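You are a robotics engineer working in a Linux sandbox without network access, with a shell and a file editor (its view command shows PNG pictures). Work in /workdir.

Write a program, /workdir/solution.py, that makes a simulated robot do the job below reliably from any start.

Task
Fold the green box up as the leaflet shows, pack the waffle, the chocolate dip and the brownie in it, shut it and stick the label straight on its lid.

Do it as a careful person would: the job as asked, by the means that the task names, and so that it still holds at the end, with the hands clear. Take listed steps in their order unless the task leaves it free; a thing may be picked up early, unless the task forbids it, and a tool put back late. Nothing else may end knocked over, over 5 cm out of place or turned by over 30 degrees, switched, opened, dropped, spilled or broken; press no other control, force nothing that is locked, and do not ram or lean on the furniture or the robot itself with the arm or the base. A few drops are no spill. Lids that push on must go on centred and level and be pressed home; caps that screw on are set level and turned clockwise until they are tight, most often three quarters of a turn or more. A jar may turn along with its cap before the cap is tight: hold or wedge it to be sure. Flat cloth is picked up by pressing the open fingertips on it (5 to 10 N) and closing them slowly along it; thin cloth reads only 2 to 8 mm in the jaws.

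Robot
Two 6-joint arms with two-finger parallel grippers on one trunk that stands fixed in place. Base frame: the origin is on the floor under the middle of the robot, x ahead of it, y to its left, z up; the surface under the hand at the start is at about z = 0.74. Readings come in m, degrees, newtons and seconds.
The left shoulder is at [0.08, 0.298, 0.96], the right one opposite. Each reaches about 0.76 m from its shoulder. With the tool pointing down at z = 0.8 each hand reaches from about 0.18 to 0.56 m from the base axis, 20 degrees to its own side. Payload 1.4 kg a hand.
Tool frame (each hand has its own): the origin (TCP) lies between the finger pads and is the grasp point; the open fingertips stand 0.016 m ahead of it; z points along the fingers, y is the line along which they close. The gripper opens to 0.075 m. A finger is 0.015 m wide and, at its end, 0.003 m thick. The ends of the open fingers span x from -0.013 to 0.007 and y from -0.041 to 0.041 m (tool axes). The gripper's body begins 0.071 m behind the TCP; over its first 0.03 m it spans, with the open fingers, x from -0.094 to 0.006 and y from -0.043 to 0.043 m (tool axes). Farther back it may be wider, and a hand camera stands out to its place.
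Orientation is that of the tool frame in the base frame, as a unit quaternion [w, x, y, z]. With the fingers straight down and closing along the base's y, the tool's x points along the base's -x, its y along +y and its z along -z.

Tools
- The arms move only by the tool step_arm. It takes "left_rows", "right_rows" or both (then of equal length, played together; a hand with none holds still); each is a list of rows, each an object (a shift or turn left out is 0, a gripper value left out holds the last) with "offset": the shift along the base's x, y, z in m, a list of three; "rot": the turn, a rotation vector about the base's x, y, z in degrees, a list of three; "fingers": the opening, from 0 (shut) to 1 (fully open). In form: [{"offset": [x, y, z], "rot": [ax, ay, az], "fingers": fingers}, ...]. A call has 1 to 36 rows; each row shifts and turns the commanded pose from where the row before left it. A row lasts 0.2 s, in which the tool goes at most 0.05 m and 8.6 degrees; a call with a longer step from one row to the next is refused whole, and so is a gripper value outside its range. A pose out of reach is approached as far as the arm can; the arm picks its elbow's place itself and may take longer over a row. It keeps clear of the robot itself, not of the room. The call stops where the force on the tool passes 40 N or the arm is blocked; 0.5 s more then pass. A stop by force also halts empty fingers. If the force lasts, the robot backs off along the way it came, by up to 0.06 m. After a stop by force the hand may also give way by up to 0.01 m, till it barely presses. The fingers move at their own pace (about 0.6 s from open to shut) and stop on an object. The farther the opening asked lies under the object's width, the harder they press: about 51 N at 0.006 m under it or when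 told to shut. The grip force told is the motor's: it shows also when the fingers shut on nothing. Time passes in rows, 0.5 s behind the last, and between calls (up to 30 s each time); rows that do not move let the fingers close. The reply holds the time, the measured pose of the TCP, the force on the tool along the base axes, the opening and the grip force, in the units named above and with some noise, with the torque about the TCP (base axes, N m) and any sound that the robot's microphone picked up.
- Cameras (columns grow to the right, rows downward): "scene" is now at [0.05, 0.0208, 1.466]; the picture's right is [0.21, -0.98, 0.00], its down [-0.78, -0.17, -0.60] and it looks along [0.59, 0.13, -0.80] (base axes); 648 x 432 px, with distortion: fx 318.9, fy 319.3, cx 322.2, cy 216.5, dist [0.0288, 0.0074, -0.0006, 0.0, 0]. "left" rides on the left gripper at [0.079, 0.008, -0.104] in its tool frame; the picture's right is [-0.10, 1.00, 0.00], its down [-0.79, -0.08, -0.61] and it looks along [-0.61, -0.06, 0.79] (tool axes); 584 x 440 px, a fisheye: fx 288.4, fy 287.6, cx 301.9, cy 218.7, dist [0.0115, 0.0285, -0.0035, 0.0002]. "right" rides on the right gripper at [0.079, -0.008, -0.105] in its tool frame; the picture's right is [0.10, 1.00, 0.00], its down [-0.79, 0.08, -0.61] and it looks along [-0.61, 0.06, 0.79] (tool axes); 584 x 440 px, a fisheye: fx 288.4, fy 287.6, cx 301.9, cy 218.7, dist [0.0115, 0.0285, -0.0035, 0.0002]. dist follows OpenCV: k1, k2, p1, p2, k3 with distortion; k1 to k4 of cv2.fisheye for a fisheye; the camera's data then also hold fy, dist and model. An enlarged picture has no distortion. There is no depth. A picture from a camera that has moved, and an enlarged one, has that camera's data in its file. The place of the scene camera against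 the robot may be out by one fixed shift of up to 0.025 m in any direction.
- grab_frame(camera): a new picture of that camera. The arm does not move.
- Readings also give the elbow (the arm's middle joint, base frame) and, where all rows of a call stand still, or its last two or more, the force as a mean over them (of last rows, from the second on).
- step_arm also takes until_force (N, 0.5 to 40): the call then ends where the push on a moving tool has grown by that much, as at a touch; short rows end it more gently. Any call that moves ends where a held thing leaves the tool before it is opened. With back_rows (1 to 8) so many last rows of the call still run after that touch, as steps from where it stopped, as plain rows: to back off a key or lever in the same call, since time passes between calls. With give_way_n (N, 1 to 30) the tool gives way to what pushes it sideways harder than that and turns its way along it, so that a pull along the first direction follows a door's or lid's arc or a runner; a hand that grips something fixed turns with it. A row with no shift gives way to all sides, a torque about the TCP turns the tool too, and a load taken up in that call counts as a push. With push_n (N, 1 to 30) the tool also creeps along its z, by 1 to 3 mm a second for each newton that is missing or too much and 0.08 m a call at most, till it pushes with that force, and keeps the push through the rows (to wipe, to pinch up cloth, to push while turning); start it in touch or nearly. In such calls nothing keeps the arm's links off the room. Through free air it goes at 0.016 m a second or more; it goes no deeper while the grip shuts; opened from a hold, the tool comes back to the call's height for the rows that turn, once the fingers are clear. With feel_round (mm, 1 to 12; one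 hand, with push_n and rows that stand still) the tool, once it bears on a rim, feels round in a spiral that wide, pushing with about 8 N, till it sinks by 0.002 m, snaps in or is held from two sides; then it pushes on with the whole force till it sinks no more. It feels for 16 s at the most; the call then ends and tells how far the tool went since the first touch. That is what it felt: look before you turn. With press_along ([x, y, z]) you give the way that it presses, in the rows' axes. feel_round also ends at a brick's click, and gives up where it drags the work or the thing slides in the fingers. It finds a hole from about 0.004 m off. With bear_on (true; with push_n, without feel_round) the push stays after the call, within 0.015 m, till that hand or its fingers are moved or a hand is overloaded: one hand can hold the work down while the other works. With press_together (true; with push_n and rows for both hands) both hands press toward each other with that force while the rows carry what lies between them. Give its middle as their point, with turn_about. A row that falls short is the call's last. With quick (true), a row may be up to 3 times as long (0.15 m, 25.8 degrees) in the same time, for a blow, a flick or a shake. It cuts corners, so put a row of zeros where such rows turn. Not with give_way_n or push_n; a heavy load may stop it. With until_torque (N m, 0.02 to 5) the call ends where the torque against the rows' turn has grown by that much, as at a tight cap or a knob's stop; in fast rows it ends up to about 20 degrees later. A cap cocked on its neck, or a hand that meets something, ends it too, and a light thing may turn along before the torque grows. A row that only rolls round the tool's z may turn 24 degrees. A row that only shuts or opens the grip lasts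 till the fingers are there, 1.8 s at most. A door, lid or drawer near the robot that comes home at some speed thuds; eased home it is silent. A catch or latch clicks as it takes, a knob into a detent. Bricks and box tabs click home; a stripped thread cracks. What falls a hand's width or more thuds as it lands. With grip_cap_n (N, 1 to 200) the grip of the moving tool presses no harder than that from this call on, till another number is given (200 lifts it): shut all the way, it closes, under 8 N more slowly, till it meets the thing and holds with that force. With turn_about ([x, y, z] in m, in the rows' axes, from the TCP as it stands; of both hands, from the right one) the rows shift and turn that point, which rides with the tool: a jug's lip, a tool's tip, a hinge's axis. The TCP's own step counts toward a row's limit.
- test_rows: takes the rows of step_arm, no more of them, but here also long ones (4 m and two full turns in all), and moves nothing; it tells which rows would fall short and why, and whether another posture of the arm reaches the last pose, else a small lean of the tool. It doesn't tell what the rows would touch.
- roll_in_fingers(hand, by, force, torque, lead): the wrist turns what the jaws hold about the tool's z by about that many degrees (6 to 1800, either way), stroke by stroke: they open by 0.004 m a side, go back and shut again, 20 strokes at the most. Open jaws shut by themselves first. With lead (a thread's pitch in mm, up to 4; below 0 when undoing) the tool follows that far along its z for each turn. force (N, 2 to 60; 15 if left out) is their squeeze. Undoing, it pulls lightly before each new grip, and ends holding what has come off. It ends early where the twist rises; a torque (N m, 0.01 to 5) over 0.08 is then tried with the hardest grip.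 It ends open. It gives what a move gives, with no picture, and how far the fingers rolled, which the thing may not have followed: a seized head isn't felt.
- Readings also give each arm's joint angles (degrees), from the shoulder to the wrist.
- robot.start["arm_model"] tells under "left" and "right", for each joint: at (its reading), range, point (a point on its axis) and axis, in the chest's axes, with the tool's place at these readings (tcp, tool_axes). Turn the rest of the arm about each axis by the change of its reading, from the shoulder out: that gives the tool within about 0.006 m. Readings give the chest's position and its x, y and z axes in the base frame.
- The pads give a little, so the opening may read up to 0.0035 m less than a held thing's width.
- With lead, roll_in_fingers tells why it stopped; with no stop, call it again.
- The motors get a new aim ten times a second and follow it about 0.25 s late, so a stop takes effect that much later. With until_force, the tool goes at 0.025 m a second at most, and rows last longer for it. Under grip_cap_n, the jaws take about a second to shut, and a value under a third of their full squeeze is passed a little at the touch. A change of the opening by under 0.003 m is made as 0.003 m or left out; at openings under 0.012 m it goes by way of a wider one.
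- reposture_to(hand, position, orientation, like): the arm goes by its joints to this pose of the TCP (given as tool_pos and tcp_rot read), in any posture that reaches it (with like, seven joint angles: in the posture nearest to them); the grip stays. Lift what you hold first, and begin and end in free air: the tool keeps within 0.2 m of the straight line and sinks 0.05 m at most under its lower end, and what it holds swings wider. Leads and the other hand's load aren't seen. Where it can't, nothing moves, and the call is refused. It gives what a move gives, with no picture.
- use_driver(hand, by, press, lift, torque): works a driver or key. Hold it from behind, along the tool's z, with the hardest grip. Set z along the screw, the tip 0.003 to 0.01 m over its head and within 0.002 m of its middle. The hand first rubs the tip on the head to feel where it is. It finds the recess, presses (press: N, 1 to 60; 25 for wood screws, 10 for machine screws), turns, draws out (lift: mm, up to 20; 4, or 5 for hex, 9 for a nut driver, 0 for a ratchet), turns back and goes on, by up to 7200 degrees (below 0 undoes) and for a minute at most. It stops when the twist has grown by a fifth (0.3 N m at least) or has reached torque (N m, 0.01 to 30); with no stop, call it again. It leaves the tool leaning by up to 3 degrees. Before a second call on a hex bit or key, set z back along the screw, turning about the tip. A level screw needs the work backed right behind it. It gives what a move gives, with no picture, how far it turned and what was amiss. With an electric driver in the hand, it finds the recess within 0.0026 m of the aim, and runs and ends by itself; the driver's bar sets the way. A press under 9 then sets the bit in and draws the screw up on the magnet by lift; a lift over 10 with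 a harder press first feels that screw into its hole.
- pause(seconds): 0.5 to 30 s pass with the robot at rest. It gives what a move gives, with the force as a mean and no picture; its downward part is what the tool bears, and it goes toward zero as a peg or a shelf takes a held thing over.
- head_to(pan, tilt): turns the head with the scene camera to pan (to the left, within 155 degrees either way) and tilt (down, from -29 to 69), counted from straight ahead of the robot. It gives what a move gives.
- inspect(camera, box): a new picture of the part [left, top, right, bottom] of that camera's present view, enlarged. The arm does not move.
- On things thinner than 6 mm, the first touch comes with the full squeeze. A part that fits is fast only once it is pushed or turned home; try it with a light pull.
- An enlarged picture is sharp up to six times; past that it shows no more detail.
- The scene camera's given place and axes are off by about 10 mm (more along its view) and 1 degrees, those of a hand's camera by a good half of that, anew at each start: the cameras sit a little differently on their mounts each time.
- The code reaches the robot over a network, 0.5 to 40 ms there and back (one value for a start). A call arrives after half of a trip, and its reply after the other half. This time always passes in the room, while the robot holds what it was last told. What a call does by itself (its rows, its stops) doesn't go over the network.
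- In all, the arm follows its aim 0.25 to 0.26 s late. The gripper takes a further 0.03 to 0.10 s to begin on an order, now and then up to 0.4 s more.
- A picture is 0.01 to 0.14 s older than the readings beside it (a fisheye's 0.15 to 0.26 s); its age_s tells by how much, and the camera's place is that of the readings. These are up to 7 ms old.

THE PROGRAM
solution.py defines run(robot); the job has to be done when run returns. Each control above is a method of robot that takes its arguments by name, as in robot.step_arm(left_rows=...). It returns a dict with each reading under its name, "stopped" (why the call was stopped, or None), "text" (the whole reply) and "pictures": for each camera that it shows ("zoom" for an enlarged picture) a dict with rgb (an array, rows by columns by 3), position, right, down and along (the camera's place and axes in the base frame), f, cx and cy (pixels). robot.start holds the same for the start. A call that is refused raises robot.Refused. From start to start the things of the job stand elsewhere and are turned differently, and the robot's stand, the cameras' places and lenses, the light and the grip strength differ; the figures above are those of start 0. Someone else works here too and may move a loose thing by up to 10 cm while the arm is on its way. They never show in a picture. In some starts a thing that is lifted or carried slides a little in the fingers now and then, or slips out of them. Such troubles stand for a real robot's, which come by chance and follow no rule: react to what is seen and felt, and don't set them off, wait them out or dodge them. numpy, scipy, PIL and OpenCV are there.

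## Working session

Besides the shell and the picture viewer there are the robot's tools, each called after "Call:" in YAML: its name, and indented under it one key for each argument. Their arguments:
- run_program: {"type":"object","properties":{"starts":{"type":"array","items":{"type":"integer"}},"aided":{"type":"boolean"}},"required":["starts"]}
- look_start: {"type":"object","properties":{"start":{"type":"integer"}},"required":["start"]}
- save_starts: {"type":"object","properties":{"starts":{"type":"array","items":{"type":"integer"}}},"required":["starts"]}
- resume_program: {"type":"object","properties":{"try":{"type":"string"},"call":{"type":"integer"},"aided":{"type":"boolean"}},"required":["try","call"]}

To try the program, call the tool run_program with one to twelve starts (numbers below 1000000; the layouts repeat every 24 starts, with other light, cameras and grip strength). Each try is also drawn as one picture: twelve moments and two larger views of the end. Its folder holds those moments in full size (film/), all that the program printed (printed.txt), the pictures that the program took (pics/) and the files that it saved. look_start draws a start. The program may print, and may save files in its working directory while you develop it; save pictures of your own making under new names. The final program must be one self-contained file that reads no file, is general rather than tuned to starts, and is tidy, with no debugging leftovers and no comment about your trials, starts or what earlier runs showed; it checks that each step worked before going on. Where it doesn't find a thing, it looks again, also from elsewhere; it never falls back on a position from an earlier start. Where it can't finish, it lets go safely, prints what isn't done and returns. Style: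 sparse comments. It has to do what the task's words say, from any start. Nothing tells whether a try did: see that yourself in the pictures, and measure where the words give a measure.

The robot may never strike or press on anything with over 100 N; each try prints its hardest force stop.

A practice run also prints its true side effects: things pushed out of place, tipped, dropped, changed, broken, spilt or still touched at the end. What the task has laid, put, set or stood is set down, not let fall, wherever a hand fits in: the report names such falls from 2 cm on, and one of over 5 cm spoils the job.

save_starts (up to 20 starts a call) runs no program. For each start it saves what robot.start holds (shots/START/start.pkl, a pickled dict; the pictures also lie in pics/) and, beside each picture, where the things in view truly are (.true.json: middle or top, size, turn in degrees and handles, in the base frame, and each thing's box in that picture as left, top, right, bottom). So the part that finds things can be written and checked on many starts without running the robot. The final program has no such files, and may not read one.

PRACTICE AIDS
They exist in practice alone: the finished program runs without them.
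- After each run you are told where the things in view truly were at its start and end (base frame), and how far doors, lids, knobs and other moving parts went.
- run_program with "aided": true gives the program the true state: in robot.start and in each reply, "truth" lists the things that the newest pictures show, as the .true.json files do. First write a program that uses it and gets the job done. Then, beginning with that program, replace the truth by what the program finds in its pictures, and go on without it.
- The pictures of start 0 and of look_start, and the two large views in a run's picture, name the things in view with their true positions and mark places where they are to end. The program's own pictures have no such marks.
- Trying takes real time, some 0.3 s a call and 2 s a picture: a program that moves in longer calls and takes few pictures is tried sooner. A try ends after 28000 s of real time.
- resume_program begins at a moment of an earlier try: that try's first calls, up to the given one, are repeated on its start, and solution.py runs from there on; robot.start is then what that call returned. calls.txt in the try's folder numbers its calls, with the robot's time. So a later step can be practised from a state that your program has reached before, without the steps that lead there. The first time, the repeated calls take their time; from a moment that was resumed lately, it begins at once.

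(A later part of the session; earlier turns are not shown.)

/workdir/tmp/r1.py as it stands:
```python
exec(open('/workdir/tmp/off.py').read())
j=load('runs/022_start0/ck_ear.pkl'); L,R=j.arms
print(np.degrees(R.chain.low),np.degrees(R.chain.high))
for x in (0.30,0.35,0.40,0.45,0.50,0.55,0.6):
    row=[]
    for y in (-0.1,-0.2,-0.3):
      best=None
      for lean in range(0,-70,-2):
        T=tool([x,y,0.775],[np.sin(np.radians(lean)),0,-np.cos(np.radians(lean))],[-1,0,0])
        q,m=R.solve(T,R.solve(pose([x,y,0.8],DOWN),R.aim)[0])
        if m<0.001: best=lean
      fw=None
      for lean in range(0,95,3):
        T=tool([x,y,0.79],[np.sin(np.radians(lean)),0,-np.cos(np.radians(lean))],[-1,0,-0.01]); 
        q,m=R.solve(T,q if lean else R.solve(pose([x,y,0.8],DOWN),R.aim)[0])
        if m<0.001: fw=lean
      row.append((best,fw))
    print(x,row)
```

```bash
cd /workdir && cat src/75_label.py exp/aid.py build.sh; cat tmp/mv.py tmp/lg.sh tmp/show.py; ls exp tmp
```

```text
# ---------------------------------------------------------------- the label
# The label's frame lies in its middle, with y from the free end toward the feeder.

LABEL = mm(60, 90, 0)
LID_TOP = 0.068
STICK_AT = pose([0.02, 0, LID_TOP])
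FINGER_BACKS = np.array([(x, s * (3 + b / 4), 16 - b) for s in (-1, 1) for b in range(0, 88, 6) for x in (7, -1 - 0.9 * b)]
                        + [(x, s * 43, z) for s in (-1, 1) for x in range(-94, 7, 20) for z in (-71, -101)]) / 1000


def nip(style, v, z):
    """Jaws across the label's faces: tilted about its width by one angle, and turned in that plane by the other."""
    tilt, turn, side = style
    along = rx(-tilt) @ rz(turn) @ [0, 1, 0]
    return tool(mm(turn / 6, v, z), along, side * np.cross(rx(-tilt)[:, 2], along))


def laying_height(style):
    """How near the lid the fingertips can come before another part of the hand meets the box, in mm."""
    P = apply(STICK_AT @ nip(style, -26, 0), FINGER_BACKS)
    over = (np.abs(P[:, 0]) < 0.11) & (np.abs(P[:, 1]) < 0.068)
    return max(20, 1000 * (LID_TOP - P[over, 2].min()) + 4)


class Labeller(Shutter):
    def label_plan(self, B):
        """An arm, and a pinch that it can make both at the feeder and on the lid of a box at B; None if there is none."""
        def room(arm, style):
            low, take = laying_height(style), self.label @ nip(style, -33, 2)
            poses = [take, take @ pose(mm(0, 0, -30)), self.label @ nip(style, -10, 75)]
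            poses += [B @ STICK_AT @ nip(style, *p) for p in ((-12, 70), (-26, low), (-55, low + 8))]
            least = 12
            for T in poses:
                least = min(least, arm.comfort(T)[1])
                if least < -4:
                    return -1000
            return least - 0.6 * low - 0.7 * abs(style[0] - 38)

        styles = [(tilt, turn, side) for tilt in (35, 42, 50, 60) for turn in range(-75, 61, 15) for side in (1, -1)]
        rating, arm, style = max(((room(arm, style), arm, style) for arm in self.arms for style in styles), key=lambda r: r[0])
        return (arm, style) if rating > -500 else None

    def peel_label(self, arm, style):
        self.approach(arm, self.label @ nip(style, -33, 2) @ pose(mm(0, 0, -30)), 0.35, clear=0.12, tolerance=0.003)
        before = self.label
        if not self.look_at_label(arm) or gap(before, self.label)[0] > 0.01:
            return False
        self.go({arm: self.label @ nip(style, -33, 2)}, step=0.006, tolerance=0.001)
        self.grip(arm, 0.0, grip_cap_n=20)
        return self.go({arm: [self.label @ nip(style, v, z) for v, z in ((-31, 12), (-26, 25), (-18, 45), (-10, 75))]}, step=0.006)

    def lay_label(self, arm, style):
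        """Touches the far end down, unrolls the label toward the front and draws the fingers off its end."""
        low, F = laying_height(style), self.B @ STICK_AT
        free = 0.078 * np.array(polar(style[0] + 5, 1000))

        def tip(z):
            return F @ nip(style, np.interp(z, [10, free[1] - 10, free[1]], [-33, 38 - free[0], 45 - free[0]]), z)

        self.approach(arm, tip(free[1] + 12), None, clear=0.12, tolerance=0.001)
        self.trace("over", arm)
        self.go({arm: [tip(z) for z in np.linspace(free[1], low, 6)]}, step=0.004)
        self.trace("laid", arm)
        self.play({arm: [raised(tip(low), 0.003)] * 3}, 0.13, grip_cap_n=200)
        self.go({arm: F @ nip(style, -58, low + 8)}, step=0.004)
        self.trace("off", arm)
        self.go({arm: raised(arm.goal, 0.05)})

    def rub_label(self):
        arm = self.right
        for u, v in ((0, 30), (0, 0), (-15, -33), (15, -33)):
            T = self.label @ tool(mm(u, v, 0), (-0.3, 0.15, -1), (0, -1, 0))
            self.approach(arm, raised(T, 0.004), 0.0, clear=LID_TOP + 0.03, tolerance=None)
            self.go({arm: T}, step=0.004, loads={arm: [0, 0, -3]})
            self.bear({arm: [0, 0, -7]}, 3)
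            self.let_go(arm, 0.025)
EDGE=[.22,.21,.29,.2,.29,.29,.2,.29,.27,.3,.21,.27,.32,.36,.25,.26,.25,.28,.27,.3,.27,.37,.26,.29]
LAY=[(.43,.09),(.41,.06),(.40,-.06),(.32,0),(.47,-.07),(.42,.04),(.46,.21),(.42,.12),(.39,-.04),(.40,-.03),(.47,.07),(.45,-.02),(.42,-.10),(.55,.03),(.50,-.05),(.46,-.04),(.48,.03),(.48,-.02),(.40,.07),(.46,-.08),(.41,.04),(.44,-.03),(.46,-.01),(.54,-.01)]
STEPS='calibrate survey choose_place arrange fold_left fold_right lock_sides pack_food fold_wings shut_lid stick_label'.split()
TALL=[[-200,-160,0],[200,-160,0],[-190,130,260],[190,130,260]]
def things_line():
    return ' '.join('%s%s,%.0f,t%s'%(k[0],np.round(np.array(t['centre'])*1000).astype(int).tolist(),t['yaw'],t['tilt']) for k,t in Dev.truth.items() if k in ('waffle','brownie','chocolate dip','label'))
def record(j,view,tag):
    Dev.k=getattr(Dev,'k',0)+1
    d=dict(tag=tag,rgb=cv2.imencode('.png',view.rgb)[1],view={k:getattr(view,k) for k in ('T','f','c','model','dist','size')},B=j.B,angles=dict(j.angles),truth=Dev.truth,known=dict(Dev.known),call=Dev.n,toff=j.toff,arms=[(a.T,a.width,a.chain.frames(a.q)[1]) for a in j.arms],before=getattr(j,'before',None))
    pickle.dump(d,open('v%03d_%03d.pkl'%(Dev.n,Dev.k),'wb'))
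class Aided(Job):
    def trace(j,tag='',arm=None):
        note(tag,things_line() if tag.split(' ')[0] in 'gripped set pushed touch pulled over laid off'.split() else truth_line(),arm_line(j,[arm]) if arm else '')
    def mark(j,name): ckpt(j,name)
    def sync(j):
        for n in CREASES: j.angles.setdefault(n,0.0)
        j.before=(j.B,dict(j.angles))
        if not hasattr(j,'toff'):
            j.toff=j.B@inv(true_B()); note('toff',j.toff[:3,3]*1000)
            j.table_front=EDGE[int(np.argmin(np.linalg.norm(np.array(LAY)-Dev.truth['green box']['centre'][:2],axis=1)))]; j.table_left=0.58
        if 'green box' in Dev.truth: j.B=j.toff@true_B()
        for k,n in NAMES.items():
            if k in Dev.known: j.angles[n]=Dev.known[k]['now']
        for s_,side,c in ((-1,'left','L'),(1,'right','R')):
            if side+' outer wall' not in Dev.truth:
                for k,r in ((' wall top',0.068),(' inner wall',0.0748)):
                    if side+k in Dev.truth:
                        x,y,z=apply(inv(j.B)@j.toff,Dev.truth[side+k]['pivot']); j.angles['outer'+c]=np.degrees(np.arctan2(z+0.0008,s_*x-0.1033)); break
    def look(j,*creases):
        P=np.concatenate([apply(T,PANELS[n][3]) for n,T in panel_poses(j.B,j.angles).items()]+[apply(j.B,mm(*TALL)*[1,1,0.6])])
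        v=j.zoom(P,8); j.sync(); record(j,v,'look '+' '.join(creases)); note('look',*creases,np.round(j.B[:2,3]*1000),'%.0f'%yaw_of(j.B),' '.join('%s=%.0f%s'%(SHORT[k],j.angles[n],'' if k in Dev.truth else '?') for k,n in NAMES.items() if abs(j.angles[n])>0.6)); Dev.last=v
    look_flat=look
    def things(j):
        for k in FOOD:
            if k in Dev.truth:
                t=Dev.truth[k]; F=j.toff@pose([*t['centre'][:2],TABLE],rz(t['yaw'])); F[2,3]=TABLE
                if k in j.food and abs(wrap(yaw_of(F)-yaw_of(j.food[k])))>90: F=F@pose(R=rz(180))
                j.food[k]=F
                if distance(j.B,mm(200,120),F[None,:3,3])[0]<0 and j.angles['outerL']>80: j.food.pop(k)
        if 'label' in Dev.truth: t=Dev.truth['label']; j.label=j.toff@pose(t['centre'],rz(t['yaw']))
        if 'label feeder' in Dev.truth: t=Dev.truth['label feeder']; j.feeder=j.toff@pose([*t['centre'][:2],TABLE],rz(t['yaw']))
    def survey(j):
        if not hasattr(j,'food'): j.food={}
        v=j.scene(); j.sync(); j.things(); record(j,v,'survey'); note('survey',things_line())
    def look_closely(j,name):
        v=j.hand_view(j.left); j.things(); record(j,v,'close '+name); return True
    def look_at_label(j,arm):
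        v=j.hand_view(arm); j.things(); record(j,v,'close label'); return True
def experiment(j):
    j.attempt=0
    try:
        for name in STEPS[STEPS.index(globals().get('FROM','calibrate')):STEPS.index(globals().get('TO','stick_label'))+1]:
            note('==',name); getattr(j,name)(); ckpt(j,name)
    except Trouble as e: note('TROUBLE',e,traceback.format_exc().splitlines()[-7::2][:3])
    snap(j,'end',TALL,arms=[])
#!/bin/bash
# ./build.sh exp/x.py [checkpoint.pkl]
cd /workdir; (for f in src/*.py exp/dev.py $1; do cat $f; echo; echo; done
if [ -n "$2" ]; then python3 -c "
import base64,zlib,pickle,sys
b=open('$2','rb').read(); print('CK=%r'%base64.b64encode(zlib.compress(b)).decode()); print('resume at call',pickle.loads(b)[0],file=sys.stderr)"; fi) > solution.py; python3 -m py_compile solution.py && echo built
exec(open('/workdir/tmp/off.py').read())
run,a,b=sys.argv[1],int(sys.argv[2]),int(sys.argv[3]); d=glob.glob('runs/%s*'%run)[0]
j=load(d+'/ck_end.pkl'); M=pickle.load(open(d+'/moves.pkl','rb'))
vs=sorted(glob.glob(d+'/v*.pkl')); v=[f for f in vs if int(os.path.basename(f)[1:4])<=a]; B=pickle.load(open(v[-1],'rb'))['B'] if v else j.B
for m in M:
    if len(m)>8 and a<=m[8]<=b:
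        arm=j.left if m[0]=='left' else j.right; arm.way=m[7]; arm.strain=m[10]
        q=arm.chain.ik(m[2],m[3])[0]; T=inv(B)@arm.true_pose(q); G=inv(B)@m[9]
        tips=[apply(T,TIP+[0,s*m[11]/2,0])*1000 for s in (-1,1)]
        print(m[8],m[0][0],'tips',*np.round(tips,1)[:1+(m[11]>0.01)],'lag',np.round((apply(G,TIP)-apply(T,TIP))*1000,1),'F',np.round(B[:3,:3].T@m[4]),'q',np.round(np.degrees(q)).astype(int),m[12])
#!/bin/bash
# lg.sh RUN from-pattern [width]
sed -n "/$2/,\$p" /workdir/runs/$1*/log.txt | grep -v CKPT | sed 's/box \[[^]]*\] -\?[0-9]* tilt/t/' | cut -c1-${3:-230}
import sys,glob,pickle,cv2,numpy as np
# show.py out cols RUN:call ...
ims=[]
for a in sys.argv[3:]:
    r,c=a.split(':')
    for f in sorted(glob.glob('/workdir/runs/%s*/v%03d_*.pkl'%(r,int(c))))[:1]:
        d=pickle.load(open(f,'rb')); im=cv2.imdecode(d['rgb'],1)[:,:,::-1]; im=(255*(im/255.)**0.75).astype(np.uint8)
        s=min(760/im.shape[1],560/im.shape[0]); im=cv2.resize(im,None,fx=s,fy=s,interpolation=cv2.INTER_AREA); c_=np.zeros((560,760,3),np.uint8); c_[:im.shape[0],:im.shape[1]]=im[:560,:760]
        cv2.putText(c_,a+' '+d['tag'],(5,20),0,0.6,(0,255,255),2); ims.append(c_)
n=int(sys.argv[2]); ims+=[ims[0]*0]*(-len(ims)%n)
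cv2.imwrite('/workdir/tmp/'+sys.argv[1],np.vstack([np.hstack(ims[i:i+n]) for i in range(0,len(ims),n)]))
exp:
aid.py
calib.py
dev.py
e1.py
e10.py
e11.py
e12.py
e13.py
e14.py
e15.py
e2.py
e3.py
e4.py
e5.py
e6.py
e7.py
e8.py
e9.py
f1.py
f2.py
f3.py
g1.py
h1.py
h2.py
h3.py
h4.py
k1.py
k2.py
k3.py
m1.py
prim.py
r1.py

tmp:
a.jpg
a.png
b.png
bodypts.pkl
cal1.py
cal2.py
cal3.py
cal4.py
dry.py
geo.py
lab.py
lay.jpg
lay.py
lay2.py
lg.sh
log.txt
m2.py
m3.py
mv.py
mv0.py
off.py
out.jpg
ov0.jpg
ov1.jpg
plan.py
r1.py
r2.py
r3.py
r4.py
r5.py
r6.py
rect.png
rect.py
sheet0.jpg
show.py
stiff.py
t1.py
t2.py
t3.py
t4.py
t5.py
t6.py
t7.py
t8.py
t9.py
vis.py
```

```bash
cd /workdir && cat exp/dev.py tmp/off.py tmp/dry.py tmp/vis.py exp/r1.py
```

```text
import pickle, base64, os, traceback, time, zlib
np.set_printoptions(linewidth=200, suppress=True, precision=1)
LOG = open('log.txt', 'w')
def note(*a):
    print('[%d]' % Dev.n, *[np.round(x, 2) if isinstance(x, (float, np.floating, np.ndarray)) else x for x in a], file=LOG, flush=True)
def moved(r):
    new={t['name'].replace('green box ', ''): t for t in r.get('truth',[])}
    return ' '.join('%s=%.0f'%(SHORT[k],t['now']) for k,t in new.items() if k in SHORT and k in Dev.truth and abs(t['now']-Dev.truth[k]['now'])>0.7)
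class Dev:
    n = 0
    moves = []
    job = None
    truth = {}
    known = {}
    def __init__(self, robot): self.r = robot; self.start = robot.start; self.Refused = robot.Refused
    def __getattr__(self, name):
        def call(**k):
            Dev.n += 1
            r = getattr(self.r, name)(**k)
            if r.get('stopped'): note('STOPPED', r['stopped'])
            extra = [l for l in r['text'].splitlines() if not l.startswith(('t:', 'left_', 'right_', 'chest', 'head pan', 'left joints', 'right joints', 'stops so far', 'stopped in'))]
            if name == 'step_arm' and extra: note('TEXT', extra)
            if name == 'step_arm' and Dev.job is not None:
                for a in Dev.job.arms:
                    if a.hand + '_rows' in k: Dev.moves.append((a.hand, a.told.copy(), read_pose(r, a.hand), read_joints(r, a.hand), r[a.hand + '_wrist_force'], r[a.hand + '_ft_torque'], a.aim.copy(), a.way.copy(), Dev.n, a.goal.copy(), a.strain.copy(), r[a.hand + '_grip_width'], moved(r)))
            if 'truth' in r: Dev.truth = {t['name'].replace('green box ', ''): t for t in r['truth']}; Dev.known.update({k: dict(t, call=Dev.n) for k, t in Dev.truth.items()})
            return r
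        return call
def ckpt(job, name):
    r = job.robot; job.robot = None; job.reply = None
    w = job.wide; keep = {k: w.__dict__.pop(k) for k in ('rgb', 'smooth', 'light', 'green', 'greenness') if k in w.__dict__}
    d = dict(job.__dict__); d['arms'] = [dict(a.__dict__, chain=a.chain.__dict__) for a in job.arms]; d.pop('left'); d.pop('right'); d['wide'] = dict(w.__dict__)
    pickle.dump((Dev.n, d), open('ck_%s.pkl' % name, 'wb')); job.robot = r; w.__dict__.update(keep)
    note('CKPT', name, 'call', Dev.n)
def restore(cls, robot, blob):
    Dev.n, d = pickle.loads(blob)
    job = cls.__new__(cls); job.__dict__.update(d); job.robot = robot; job.clicks = 0
    def mk(c, dd):
        o = c.__new__(c); o.__dict__.update(dd); return o
    job.arms = [mk(Arm, dict(dict(load=np.zeros(3), strain=np.zeros(6), contact=TIP), **dict(a, chain=mk(Chain, a['chain'])))) for a in d['arms']]; job.left, job.right = job.arms; job.wide = mk(View, d['wide'])
    return job
SHORT = {'front wall': 'F', 'back wall': 'B', 'lid': 'lid', 'tuck flap': 'tuck'}
for s_ in ('left', 'right'):
    for a_, b_ in (('front ear', 'fe'), ('back ear', 'be'), ('outer wall', 'o'), ('wall top', 't'), ('inner wall', 'i'), ('lid wing', 'w')): SHORT[s_ + ' ' + a_] = b_ + s_[0].upper()
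SHOW = []
def truth_line():
    t = Dev.truth
    if 'green box' not in t: return ''
    b = t['green box']
    return 'box %s %.0f tilt %s | ' % (b['centre'], b['yaw'], b['tilt']) + ' '.join('%s=%.0f' % (SHORT[k], t[k]['now']) for k in SHORT if k in t and abs(t[k]['now'])>0.5 and (SHORT[k] in SHOW or not SHOW))
def arm_line(job, arms=None):
    return ' '.join('%s tip %s err %s F %s w%.0f' % (a.hand[0], np.round(apply(inv(job.B) @ a.T, TIP) * 1000, 1), np.round(job.B[:3, :3].T @ (apply(a.T, TIP) - apply(a.goal, TIP)) * 1000, 1), np.round(job.B[:3, :3].T @ a.force), a.width * 1000) for a in (job.arms if arms is None else arms))
SNAPS = []
def snap(job, name, pts=None, cam=None, arms=None):
    if cam: v = job.hand_view(cam)
    else: v = job.zoom(apply(job.B, (np.array([[-200, -130, 0], [200, -130, 0], [-200, 150, 150], [200, 150, 150]]) if pts is None else np.array(pts)) / 1000))
    im = cv2.resize(v.rgb[:, :, ::-1], (648, 436)); im = (255 * (im / 255.) ** 0.7).astype(np.uint8)
    cv2.putText(im, name, (5, 20), 0, 0.7, (0, 255, 255), 2); SNAPS.append(im)
    note(name, truth_line(), arm_line(job, arms))
    return v
def sheet():
    for k in range(0, len(SNAPS), 9):
        ims = SNAPS[k:k + 9]; ims = ims + [np.zeros_like(ims[0])] * (-len(ims) % 3)
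        g = np.vstack([np.hstack(ims[i:i + 3]) for i in range(0, len(ims), 3)])
        cv2.imwrite('sheet%d.jpg' % (k // 9), cv2.resize(g, None, fx=0.8, fy=0.8, interpolation=cv2.INTER_AREA))
def run(robot):
    robot = Dev(robot); cls = globals().get('Aided', Job)
    try:
        job = restore(cls, robot, zlib.decompress(base64.b64decode(CK))) if 'CK' in globals() else cls(robot)
        Dev.job = job
        experiment(job)
    except Exception:
        note(traceback.format_exc())
    try: ckpt(job, 'end')
    except Exception: pass
    sheet(); pickle.dump(Dev.moves, open('moves.pkl', 'wb'))
def closeup(job, arm, name, point, half=22):
    v = View(job.robot.start['pictures'][arm.hand]) if False else None
    if not hasattr(job, 'fish'):
        w = job.hand_view(arm); job.fish = dict(f=w.f, c=w.c, model=w.model, dist=w.dist)
    w = View.__new__(View); w.__dict__.update(job.fish)
    p = w.project(np.array([point]), arm.mount)[0]
    r = job.robot.inspect(camera=arm.hand, box=[int(p[0] - half * 1.5), int(p[1] - half), int(p[0] + half * 1.5), int(p[1] + half)])
    im = cv2.resize(np.asarray(r['pictures']['zoom']['rgb'])[:, :, ::-1], (648, 436)); im = (255 * (im / 255.) ** 0.6).astype(np.uint8)
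    cv2.putText(im, name, (5, 20), 0, 0.7, (0, 255, 255), 2); SNAPS.append(im)
NAMES = {'front wall': 'front', 'back wall': 'back', 'lid': 'lid', 'tuck flap': 'tuck'}
for s_, c_ in (('left', 'L'), ('right', 'R')):
    for a_, b_ in (('front ear', 'fear'), ('back ear', 'bear'), ('outer wall', 'outer'), ('wall top', 'top'), ('inner wall', 'inner'), ('lid wing', 'wing')): NAMES[s_ + ' ' + a_] = b_ + c_
def true_B():
    t = Dev.truth; b = t['green box']
    P, Q = [(0, 0)], [b['centre'][:2]]
    for k, p in (('front wall', (0, -61.6)), ('back wall', (0, 61.6)), ('left outer wall', (-103.3, 0)), ('right outer wall', (103.3, 0))):
        if k in t: P.append(p); Q.append(t[k]['pivot'][:2])
    P, Q = np.array(P) / 1000, np.array(Q)
    f = least_squares(lambda x: np.r_[((P @ rz(x[2])[:2, :2].T + x[:2] - Q) * 1000).ravel(), wrap(x[2] - b['yaw'])], [*b['centre'][:2], b['yaw']]).x
    return pose([f[0], f[1], TABLE + CARD], rz(f[2]))
def tlook(j, tag='', arms=None, pic=None):
    """dev: pose and angles from the truth"""
    if pic is None: j.scene()
    else: snap(j, tag, pic, arms=arms or [])
    if not hasattr(j, 'toff'): j.toff = j.B @ inv(true_B()); note('toff', j.toff[:3, 3] * 1000)
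    if 'green box' in Dev.truth: j.B = j.toff @ true_B()
    for k, n in NAMES.items():
        if k in Dev.truth: j.angles[n] = Dev.truth[k]['now']
    if pic is None: note(tag, truth_line(), arm_line(j, arms) if arms else '')
# offline helpers: exec(open('tmp/off.py').read())
import glob, pickle, os, sys
os.chdir('/workdir/tmp')
for f in sorted(glob.glob('/workdir/src/*.py')) + ['/workdir/exp/dev.py', '/workdir/exp/aid.py']: exec(open(f).read())
os.chdir('/workdir')
def load(p): return restore(Aided, None, open(p, 'rb').read())
def boxpts(x0, x1, y0, y1, z0, z1, d=8):
    g = np.stack(np.meshgrid(*[np.linspace(a, b, max(2, int((b - a) / d) + 1)) for a, b in ((x0, x1), (y0, y1), (z0, z1))]), -1).reshape(-1, 3)
    return g[np.any((g == g.min(0)) | (g == g.max(0)), 1)]
def hand_parts(h):
    parts = {}
    for s, n in ((-1, 'f-'), (1, 'f+')):
        P = []
        for z in np.arange(16, -72, -3.0):
            b = 16 - z; x0 = -1 - b * 0.9; t = 3 + 0.25 * b
            for x in np.linspace(x0, 7, int((7 - x0) / 4) + 2):
                P += [(x, s * h, z), (x, s * min(h + t, max(43, h + 3.5)), z)]
        parts[n] = np.array(P)
    parts['body'] = np.r_[boxpts(-94, 6, -43, 43, -101, -71), boxpts(-78, -8, -35, 35, -200, -101)]
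    parts['cam'] = np.r_[boxpts(66, 94, -22, 22, -120, -92, 6), np.linspace([0, 0, -135], [75, 0, -112], 14)]
    return {k: v / 1000 for k, v in parts.items()}
def seg_dist(P, a, b):
    t = np.clip((P - a) @ (b - a) / max((b - a) @ (b - a), 1e-12), 0, 1); return np.linalg.norm(P - a - t[:, None] * (b - a), axis=1)
def panel_dist(P, T, outline):
    Q = apply(inv(T), P); z = np.abs(Q[:, 2] + CARD / 2)
    e = np.min([seg_dist(Q[:, :2], a[:2], b[:2]) for a, b in zip(outline, np.roll(outline, -1, 0))], 0)
    return np.hypot(z, np.where(inside(outline, Q), 0, e)) - CARD / 2
def clearance(T, h, B, angles, limit=12, skip=()):
    out = []; poses = panel_poses(B, angles)
    for n, P in hand_parts(h).items():
        P = apply(T, P); d = (P[:, 2].min() - TABLE) * 1000
        if d < limit: out.append('%s/table %.0f' % (n, d))
        for k, (_, _, _, o) in PANELS.items():
            if k in skip or apply(poses[k], o)[:, 2].max() < TABLE + 0.004: continue
            d = panel_dist(P, poses[k], o).min() * 1000
            if d < limit: out.append('%s/%s %.0f' % (n, k, d))
    return ', '.join(out)
def reach(arm, T, q=None):
    q, miss = arm.solve(T, arm.aim if q is None else q)
    m = np.degrees(np.minimum(q - arm.chain.low, arm.chain.high - q))
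    return q, ('OK ' if miss < 0.001 else 'MISS%.0f ' % (miss * 1000)) + 'j%d:%.0f' % (m[3:].argmin() + 4, m[3:].min())
def draw(B, angles, hands, size=300, scale=0.75, centre=(0, 20, 90)):
    ims = []
    for ax in (np.array([[1, 0, 0], [0, 0, -1]]), np.array([[0, 1, 0], [0, 0, -1]]), np.array([[1, 0, 0], [0, -1, 0]])):
        im = np.full((size, int(size * 1.4), 3), 255, np.uint8)
        px = lambda P: np.round((apply(inv(B), P) * 1000 - centre) @ ax.T * scale + [size * 0.7, size / 2]).astype(np.int32)
        for k, T in panel_poses(B, angles).items(): cv2.polylines(im, [px(apply(T, PANELS[k][3]))], True, (0, 140, 0))
        for c, (T, h) in zip(((200, 0, 0), (0, 0, 200)), hands):
            for n, P in hand_parts(h).items(): cv2.polylines(im, [cv2.convexHull(px(apply(T, P)))], True, c)
        ims.append(im)
    return np.hstack(ims)
HP=np.array([(0,0,0),(3,38,12),(3,-38,12),(-45,0,-86),(-85,35,-86),(-85,-35,-86),(0,35,-86),(0,-35,-86),(79,0,-104),(-44,0,-140),(40,0,-120)])/1000
GRP=np.array([0,1,1,2,3,3,4,4,5,6,7,8,9,10])
def spheres(arm,q):
    T,P,A=arm.chain.frames(q); return np.r_[apply(T,HP),P[[3,4]],[(P[3]*3+P[2])/4]]
def body_gap(arm,q):
    S=spheres(arm,q)*1000; r=np.array([-58,-54,1,-31,-33,-39,-35,-53,-25,-19,-5])[GRP]
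    f=lambda dx,dz: np.where((dx>0)|(dz>0),np.hypot(np.maximum(dx,0),np.maximum(dz,0)),np.maximum(dx,dz))
    return (np.minimum(f(S[:,0]-224,S[:,2]-911),f(np.hypot(S[:,0]-65,np.abs(S[:,1])-300)-118,S[:,2]-1064))-r).min()
def arms_gap(L,ql,R,qr):
    r=np.array([17,5,15,16,8,14,31,10,34,46,51])[GRP]
    return (np.linalg.norm(spheres(L,ql)[:,None]-spheres(R,qr)[None],axis=-1)*1000-r[:,None]-r[None]).min()
def reach(arm, T, q=None):
    q, miss = arm.solve(T, arm.aim if q is None else q)
    m = np.degrees(np.minimum(q - arm.chain.low, arm.chain.high - q)); b = body_gap(arm, q)
    return q, ('OK ' if miss < 0.001 else 'MISS%.0f ' % (miss * 1000)) + 'j%d:%.0f' % (m[1:].argmin() + 2, m[1:].min()) + (' BODY%.0f' % b if b < 40 else '')
def overhang(T,h,P,normal):
    "how far the finger (z<65) sticks out along `normal` (box frame) beyond its tip"
    Q=apply(inv(P)@T,np.r_[hand_parts(h)['f-'],hand_parts(h)['f+']])*1000; d=Q@normal
    return d[(Q[:,2]>45)&(Q[:,2]<63)].max()-d[Q[:,2]<Q[:,2].min()+6].max()
exec(open('/workdir/tmp/off.py').read())
def note(*a): pass
class Dry(Job):
    def trace(j,*a): pass
    def mark(j,*a): pass
    def send(j,commands,**o):
        for arm,c in commands.items():
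            arm.told=c[-1][0]; arm.q=arm.aim.copy()
            if c[-1][1] is not None: arm.fingers=c[-1][1]; arm.width=c[-1][1]*OPEN
        j.rows+=len(c); return True
    def settle(j,*a,**k): pass
    def play(j,paths,fingers=None,loads={},**o):
        n=max(map(len,paths.values())); qs={a:a.aim for a in j.arms}
        for k in range(n):
            for a,p in paths.items():
                T=p[min(k,len(p)-1)]; q,c=a.comfort(T,qs[a]); qs[a]=q
                lim=np.degrees(np.minimum(q-a.chain.low,a.chain.high-q)); _,miss=a.solve(T,q)
                if lim.min()<j.lim[0]: j.lim=(round(lim.min()),a.hand[0],int(lim.argmin()+1),round(miss*1000,1))
                j.body=min(j.body,round(body_gap(a,q)))
                if j.check and k%2==0:
                    for w in clearance(T,a.width/2,j.B,j.angles,3,j.check).split(', '):
                        if w: j.hits.add(a.hand[0]+':'+w.split(' ')[0])
            g=round(arms_gap(j.left,qs[j.left],j.right,qs[j.right])); j.between=min(j.between,g)
            if g<getattr(j,'warn',-99): print('     gap',g,'row',j.rows,k,n,[np.round(apply(inv(j.B)@p[min(k,len(p)-1)],TIP)*1000) for p in paths.values()],which(j,qs))
        return Rig.play(j,paths,fingers,loads,**o)
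    def do(j,name,*args,check=None,**after):
        j.rows,j.lim,j.body,j.between,j.check,j.hits=0,(99,),99,99,check,set()
        try: getattr(j,name)(*args); e=''
        except Trouble as t: e=str(t)
        print('  %-20s rows %3d lim %s body %d arms %d %s %s'%(name,j.rows,j.lim,j.body,j.between,e,' '.join(sorted(j.hits)))); j.angles.update(after)
def fresh(x,y,ck='runs/069_start4/ck_arrange.pkl'):
    j=restore(Dry,None,open(ck,'rb').read()); j.B=pose([x,y,TABLE+CARD],rz(-90)); j.attempt=0; j.angles={n:0.0 for n in CREASES}
    j.rows,j.lim,j.body,j.between,j.check,j.hits=0,(99,),99,99,None,set(); j.park(); return j
ERECT=dict(front=90,back=90,**{k+s:v for s in 'LR' for k,v in dict(fear=90,bear=90,outer=90,top=80,inner=100).items()})
def fold(j):
    L,R=j.arms
    j.do('hold',R,(-0.55,0,-1)); j.do('crease_back_ear',L,bearL=92); j.do('park',[L]); j.do('lift_front_ear',L,fearL=12); j.do('park',[L])
    j.do('lift_front_wall',L,front=24,fearL=29); j.do('park',[L]); j.do('flatten_front_ear',L,front=17,fearL=10); j.do('park',[L])
    j.do('overbend_front_wall',L,front=84,fearL=-37,fearR=-37); j.do('park',[L]); j.do('crease_front_ear',L,fearL=91,front=81); j.do('park',[L])
    j.do('lift_side',L,outerL=33,topL=17); j.do('park',[L]); j.do('let_go',R); j.do('park',[R]); j.do('hold',L,(0.3,0.65,-1),23,17)
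    j.do('crease_back_ear',R,bearR=92); j.do('park',[R]); j.do('crease_front_ear',R,fearR=91,front=66); j.do('park',[R]); j.do('lift_side',R,outerR=33,topR=17); j.do('park',[R])
    j.do('right_front_wall',R,front=86); j.do('park',[R]); j.do('raise_back_wall',R,back=89); j.go({L: L.goal @ pose([0, 0, -0.12])}); j.do('park',[L],check=('x',)); j.do('roll_side',L)
    j.do('release',R,.25,.07); j.do('park',[R],check=('x',)); j.do('roll_side',R)
def lid(j):
    L,R=j.arms; j.angles.update(ERECT); X=('x',)
    j.do('hold_side',L); j.do('swing_wing',R,wingR=55); j.do('park',[R],check=X); j.do('squeeze_wing',R,wingR=88); j.do('park',[R],check=X); j.do('release',L); j.do('park',[L],check=X)
    j.do('hold_side',R); j.do('swing_wing',L,wingL=55); j.do('park',[L],check=X); j.do('squeeze_wing',L,wingL=88); j.do('park',[L],check=X)
    j.do('swing_tuck',L,tuck=83); j.do('release',R); j.do('clasp_lid',R); j.do('park',[L],check=X); j.do('lower_lid',R,lid=90); j.do('park',[R],check=X); j.do('press_lid',R)

def which(j,qs):
    r=np.array([17,5,15,16,8,14,31,10,34,46,51])[GRP]
    D=np.linalg.norm(spheres(j.left,qs[j.left])[:,None]-spheres(j.right,qs[j.right])[None],axis=-1)*1000-r[:,None]-r[None]
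    return np.unravel_index(D.argmin(),D.shape)
exec(open('/workdir/tmp/off.py').read())
def getview(f):
    d=pickle.load(open(f,'rb')); rgb=cv2.imdecode(d['rgb'],1); w=d['view']; T=w['T']
    p=dict(rgb=rgb,right=T[:3,0],down=T[:3,1],along=T[:3,2],position=T[:3,3],f=w['f'][0],fy=w['f'][1],cx=w['c'][0],cy=w['c'][1],model=w['model'],dist=w['dist'])
    return View(p),d
def vfile(a):
    r,c=a.split(':'); return sorted(glob.glob('/workdir/runs/%s*/v%03d_*.pkl'%(r,int(c))))[0]
def bright(v): return np.ascontiguousarray((255*(v.rgb[:,:,::-1]/255.)**0.7).astype(np.uint8))
def tile(ims,n,w=760,h=560,out='tmp/out.jpg'):
    o=[]
    for im in ims:
        s=min(w/im.shape[1],h/im.shape[0]); im=cv2.resize(im,None,fx=s,fy=s,interpolation=cv2.INTER_AREA); c=np.zeros((h,w,3),np.uint8); c[:im.shape[0],:im.shape[1]]=im[:h,:w]; o.append(c)
    o+=[o[0]*0]*(-len(o)%n); cv2.imwrite('/workdir/'+out,np.vstack([np.hstack(o[i:i+n]) for i in range(0,len(o),n)]))
def experiment(j):
    L,R=j.arms
    try:
        j.until(j.overbend_front_wall, L, "front", 78); ckpt(j,'wall90')
        j.until(j.crease_front_ear, L, "fearL", 84, tries=1)
    except Trouble as e: note('TROUBLE',e)
    snap(j,'end',TALL,arms=[])
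```

```bash
cd /workdir && tmp/lg.sh 071_start6 "== fold_left" 200 | head -60; tmp/lg.sh 071_start13 "== fold_left" 200 | head -70
```

```text
[85] == fold_left
[89] look [418. 121.] -92 
[97] flat t 0 | beL=172 l tip [-21.   85.8   8.6] err [-0.   1.8  0.3] F [1. 3. 8.] w75
[100] look bearL [419. 120.] -92 beL=92
[110] look fearL [418. 119.] -91 feL=16? beL=92
[118] look front [418. 119.] -91 F=23 feL=29? beL=92
[122] look fearL [418. 119.] -91 F=17 feL=10? beL=92
[132] flat t 0 | F=152 feL=-44 beL=92 tL=1 feR=-44 beR=1 l tip [-35.6  -5.8  26.3] err [ 4.4  2.2 10. ] F [-0. -7. 21.] w0
[133] flat t 0 | F=162 feL=-79 beL=92 tL=1 feR=-79 beR=1 l tip [-36.   -2.3  17.3] err [4.  5.8 0.9] F [ 2. -5. 22.] w0
[137] look front [419. 118.] -92 F=84 feL=-38? beL=92 tL=1? feR=-38 beR=1
[145] flat t 0 | F=81 feL=172 beL=92 tL=1 feR=-35 beR=1 l tip [-67.4 -53.8  13.5] err [-2.4  3.8  2.5] F [-2.  5.  1.] w0
[148] look fearL [419. 118.] -91 F=81 feL=92 beL=92 tL=1? feR=-35 beR=1
[155] up t 0 | F=81 feL=92 beL=92 oL=22 tL=21 feR=-35 beR=1 l tip [-51.5  -0.  127.2] err [-2.4 -0.   1.8] F [-1. -4. -1.] w75
[158] look outerL [419. 118.] -91 F=81 feL=92 beL=92 oL=22? tL=21? feR=-35 beR=1
[162] up t 0 | F=81 feL=92 oL=79 tL=33 iL=4 feR=-35 beR=1 l tip [-53.3   0.7 125.4] err [-4.2  0.7 -0. ] F [-2. -5.  0.] w75
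[165] look outerL [419. 118.] -91 F=81 feL=92 beL=92 oL=35 tL=23? iL=1? feR=-35 beR=1
[168] == fold_right
[172] look [420. 118.] -91 F=81 feL=92 beL=92 oL=35 tL=23 iL=1 feR=-35 beR=1
[180] flat t 0 | F=81 feL=92 beL=92 oL=35 tL=23 beR=172 wR=1 r tip [22.8 83.6  6.9] err [ 1.9 -0.4 -1.3] F [ 1. -1.  7.] w75
[183] look bearR [421. 118.] -91 F=81 feL=92 beL=92 oL=35 tL=23 iL=1 feR=-35 beR=94 wR=1?
[190] flat t 0 | F=63 feL=92 beL=92 oL=35 tL=23 feR=172 beR=94 r tip [ 68.8 -61.8  10.5] err [ 3.8 -4.2 -0.5] F [-3.  6. -0.] w0
[193] look fearR [421. 118.] -91 F=66 feL=92 beL=92 oL=35 tL=23 iL=1 feR=90 beR=94 wR=1?
[200] up t 0 | F=66 feL=92 beL=92 oL=35 tL=23 iL=1 feR=90 beR=94 r tip [ 53.6  -3.5 119.1] err [ 4.5 -3.5 -6.2] F [-4.  4.  1.] w75
[203] look outerR [421. 118.] -91 F=66 feL=92 beL=92 oL=35 tL=23 iL=1 feR=90 beR=94 tR=12? iR=-2? wR=1?
[210] up t 0 | F=66 feL=92 beL=92 oL=35 tL=23 iL=1 feR=90 beR=94 oR=2 r tip [ 54.2  -2.3 119.8] err [ 5.1 -2.3 -5.6] F [-4.  5.  0.] w75
[213] look outerR [421. 118.] -91 F=66 feL=92 beL=92 oL=35 tL=23 iL=1 feR=90 beR=94 oR=2 tR=20? wR=1?
[220] up t 0 | F=66 feL=92 beL=92 oL=35 tL=23 iL=1 feR=90 beR=94 oR=5 r tip [ 53.2  -1.6 118.1] err [ 4.1 -1.6 -7.3] F [-4.  4.  1.] w75
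[223] look outerR [421. 118.] -91 F=66 feL=92 beL=92 oL=35 tL=23 iL=1 feR=90 beR=94 oR=5 tR=21? wR=1?
[230] up t 0 | F=66 feL=92 beL=92 oL=35 tL=23 iL=1 feR=90 beR=94 oR=7 r tip [ 54.2  -1.1 118.9] err [ 5.1 -1.1 -6.5] F [-5.  5.  1.] w75
[233] look outerR [421. 118.] -91 F=66 feL=92 beL=92 oL=35 tL=23 iL=1 feR=90 beR=94 oR=7 tR=21? wR=1?
[233] TROUBLE the box's outerR panel stays at 7 degrees ['                     ~~~~~~~~~~~~~~~^^', '    self.until(self.lift_side, R, "outerR", 25)', '  File "solution.py", line 1557, in until']
[234] end t 0 | F=66 feL=92 beL=92 oL=35 tL=23 iL=1 feR=90 beR=94 oR=7 
[163] == fold_left
[167] look [436.  61.] -87 
[175] flat t 0 | beL=172 l tip [-23.1  82.1   5.2] err [-2.1 -1.9 -3. ] F [1. 3. 9.] w75
[178] look bearL [437.  61.] -87 beL=92
[189] look fearL [437.  60.] -87 feL=15? beL=92
[198] look front [437.  60.] -87 F=24 feL=29? beL=92
[202] look fearL [437.  60.] -87 F=17 feL=10? beL=92
[210] flat t 0 | F=151 feL=-39 beL=92 tL=1 feR=-39 beR=1 l tip [-35.6  -8.9  26.5] err [ 4.4 -0.8 10.2] F [-1. -7. 21.] w0
[211] flat t 0 | F=162 feL=-78 beL=92 tL=1 feR=-78 beR=1 l tip [-36.2  -5.1  15.9] err [ 3.8  3.  -0.5] F [ 2. -4. 23.] w0
[215] look front [438.  59.] -87 F=84 feL=-37? beL=92 tL=1? feR=-37 beR=1
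[221] flat t 0 | F=81 feL=172 beL=92 tL=1 feR=-37 beR=1 l tip [-67.9 -55.8  11.8] err [-2.9  1.8  0.8] F [-1.  6.  0.] w0
[224] look fearL [438.  59.] -87 F=81 feL=92 beL=92 tL=1? feR=-37 beR=1
[231] up t 0 | F=81 feL=92 oL=75 tL=35 iL=8 feR=-37 beR=1 l tip [-52.2   1.  126.9] err [-3.1  1.   1.5] F [-4. -4.  0.] w75
[234] look outerL [438.  59.] -87 F=81 feL=92 beL=92 oL=34 tL=19? iL=1? feR=-37 beR=1
[237] == fold_right
[241] look [438.  59.] -87 F=81 feL=92 beL=92 oL=34 tL=19 iL=1 feR=-37 beR=1
[249] flat t 0 | F=81 feL=92 beL=92 oL=33 tL=19 beR=172 wR=1 r tip [25.4 85.9 10.1] err [4.5 1.9 1.9] F [ 3. -5. 10.] w75
[252] look bearR [438.  59.] -87 F=81 feL=92 beL=92 oL=33 tL=19 iL=1 feR=-37 beR=95 wR=1?
[259] flat t 0 | F=59 feL=92 beL=92 oL=33 tL=19 feR=172 beR=95 r tip [ 69.7 -57.9  10. ] err [ 4.7 -0.3 -1. ] F [-0.  8.  0.] w0
[262] look fearR [438.  59.] -87 F=65 feL=92 beL=92 oL=33 tL=19 iL=1 feR=91 beR=95 wR=1?
[269] up t 0 | F=65 feL=92 beL=92 oL=33 tL=19 iL=1 feR=91 beR=95 r tip [ 53.   -2.2 117.6] err [ 3.9 -2.2 -7.8] F [-3.  4. -0.] w74
[272] look outerR [438.  59.] -87 F=65 feL=92 beL=92 oL=33 tL=19 iL=1 feR=91 beR=95 tR=8? iR=-2? wR=1?
[279] up t 0 | F=65 feL=92 beL=92 oL=33 tL=19 feR=91 oR=69 tR=42 iR=11 r tip [ 58.3  -2.4 119.7] err [ 9.2 -2.4 -5.7] F [-2.  4.  1.] w75
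[282] look outerR [438.  59.] -87 F=65 feL=92 beL=92 oL=33 tL=19 iL=1 feR=91 beR=95 oR=31 tR=21? iR=1? wR=1?
[284] righted t 0 | F=92 feL=92 beL=92 oL=33 tL=19 feR=91 oR=31 tR=21 iR=1 r tip [ 64.7 -62.1  46.7] err [-0.3  5.9  1.7] F [ 3. -4.  1.] w0
[287] look front [438.  59.] -87 F=84 feL=92 beL=92 oL=33 tL=19 iL=1 feR=90 beR=95 oR=31 tR=21? iR=1? wR=1?
[287] == lock_sides
[299] look back [436.  58.] -89 F=85 B=82 feL=92? beL=92 oL=33? tL=19? iL=1? feR=86 beR=100 oR=31 tR=21 iR=1 wR=1
[306] shut t 0 | feL=90 beL=90 oL=90 tL=66 iL=114 feR=86 beR=100 oR=31 tR=21 iR=1 l tip [-104.2   -6.1   20.2] err [-10.8  -1.1   1. ] F [-6. -3.  8.] w17
[310] down 0 t 0 | feL=90 beL=90 oL=90 tL=62 iL=118 feR=86 beR=100 oR=31 tR=21 iR=1 l tip [-101.2   -7.4   19.2] err [-1.2 -2.4 -2.8] F [ 2.  2. 17.] w9
[312] down 0 t 0 | feL=90 beL=90 oL=90 tL=62 iL=118 feR=86 beR=100 oR=31 tR=21 iR=1 l tip [-102.1   -8.8   15.9] err [-2.1 -3.8 -6.1] F [ 1.  3. 23.] w9
[314] down 0 t 0 | feL=90 beL=90 oL=90 tL=63 iL=117 feR=86 beR=100 oR=31 tR=21 iR=1 l tip [-101.1   -9.4   14.1] err [-1.1 -4.4 -7.9] F [ 1.  2. 28.] w9
[316] TROUBLE the left side is not locked ['Traceback (most recent call last):', "    note('==',name); getattr(j,name)(); ckpt(j,name)", '  File "solution.py", line 1594, in lock_sides']
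[317] end t 0 | feL=90 beL=90 oL=90 tL=63 iL=117 feR=86 beR=100 oR=31 tR=21 iR=1 
```

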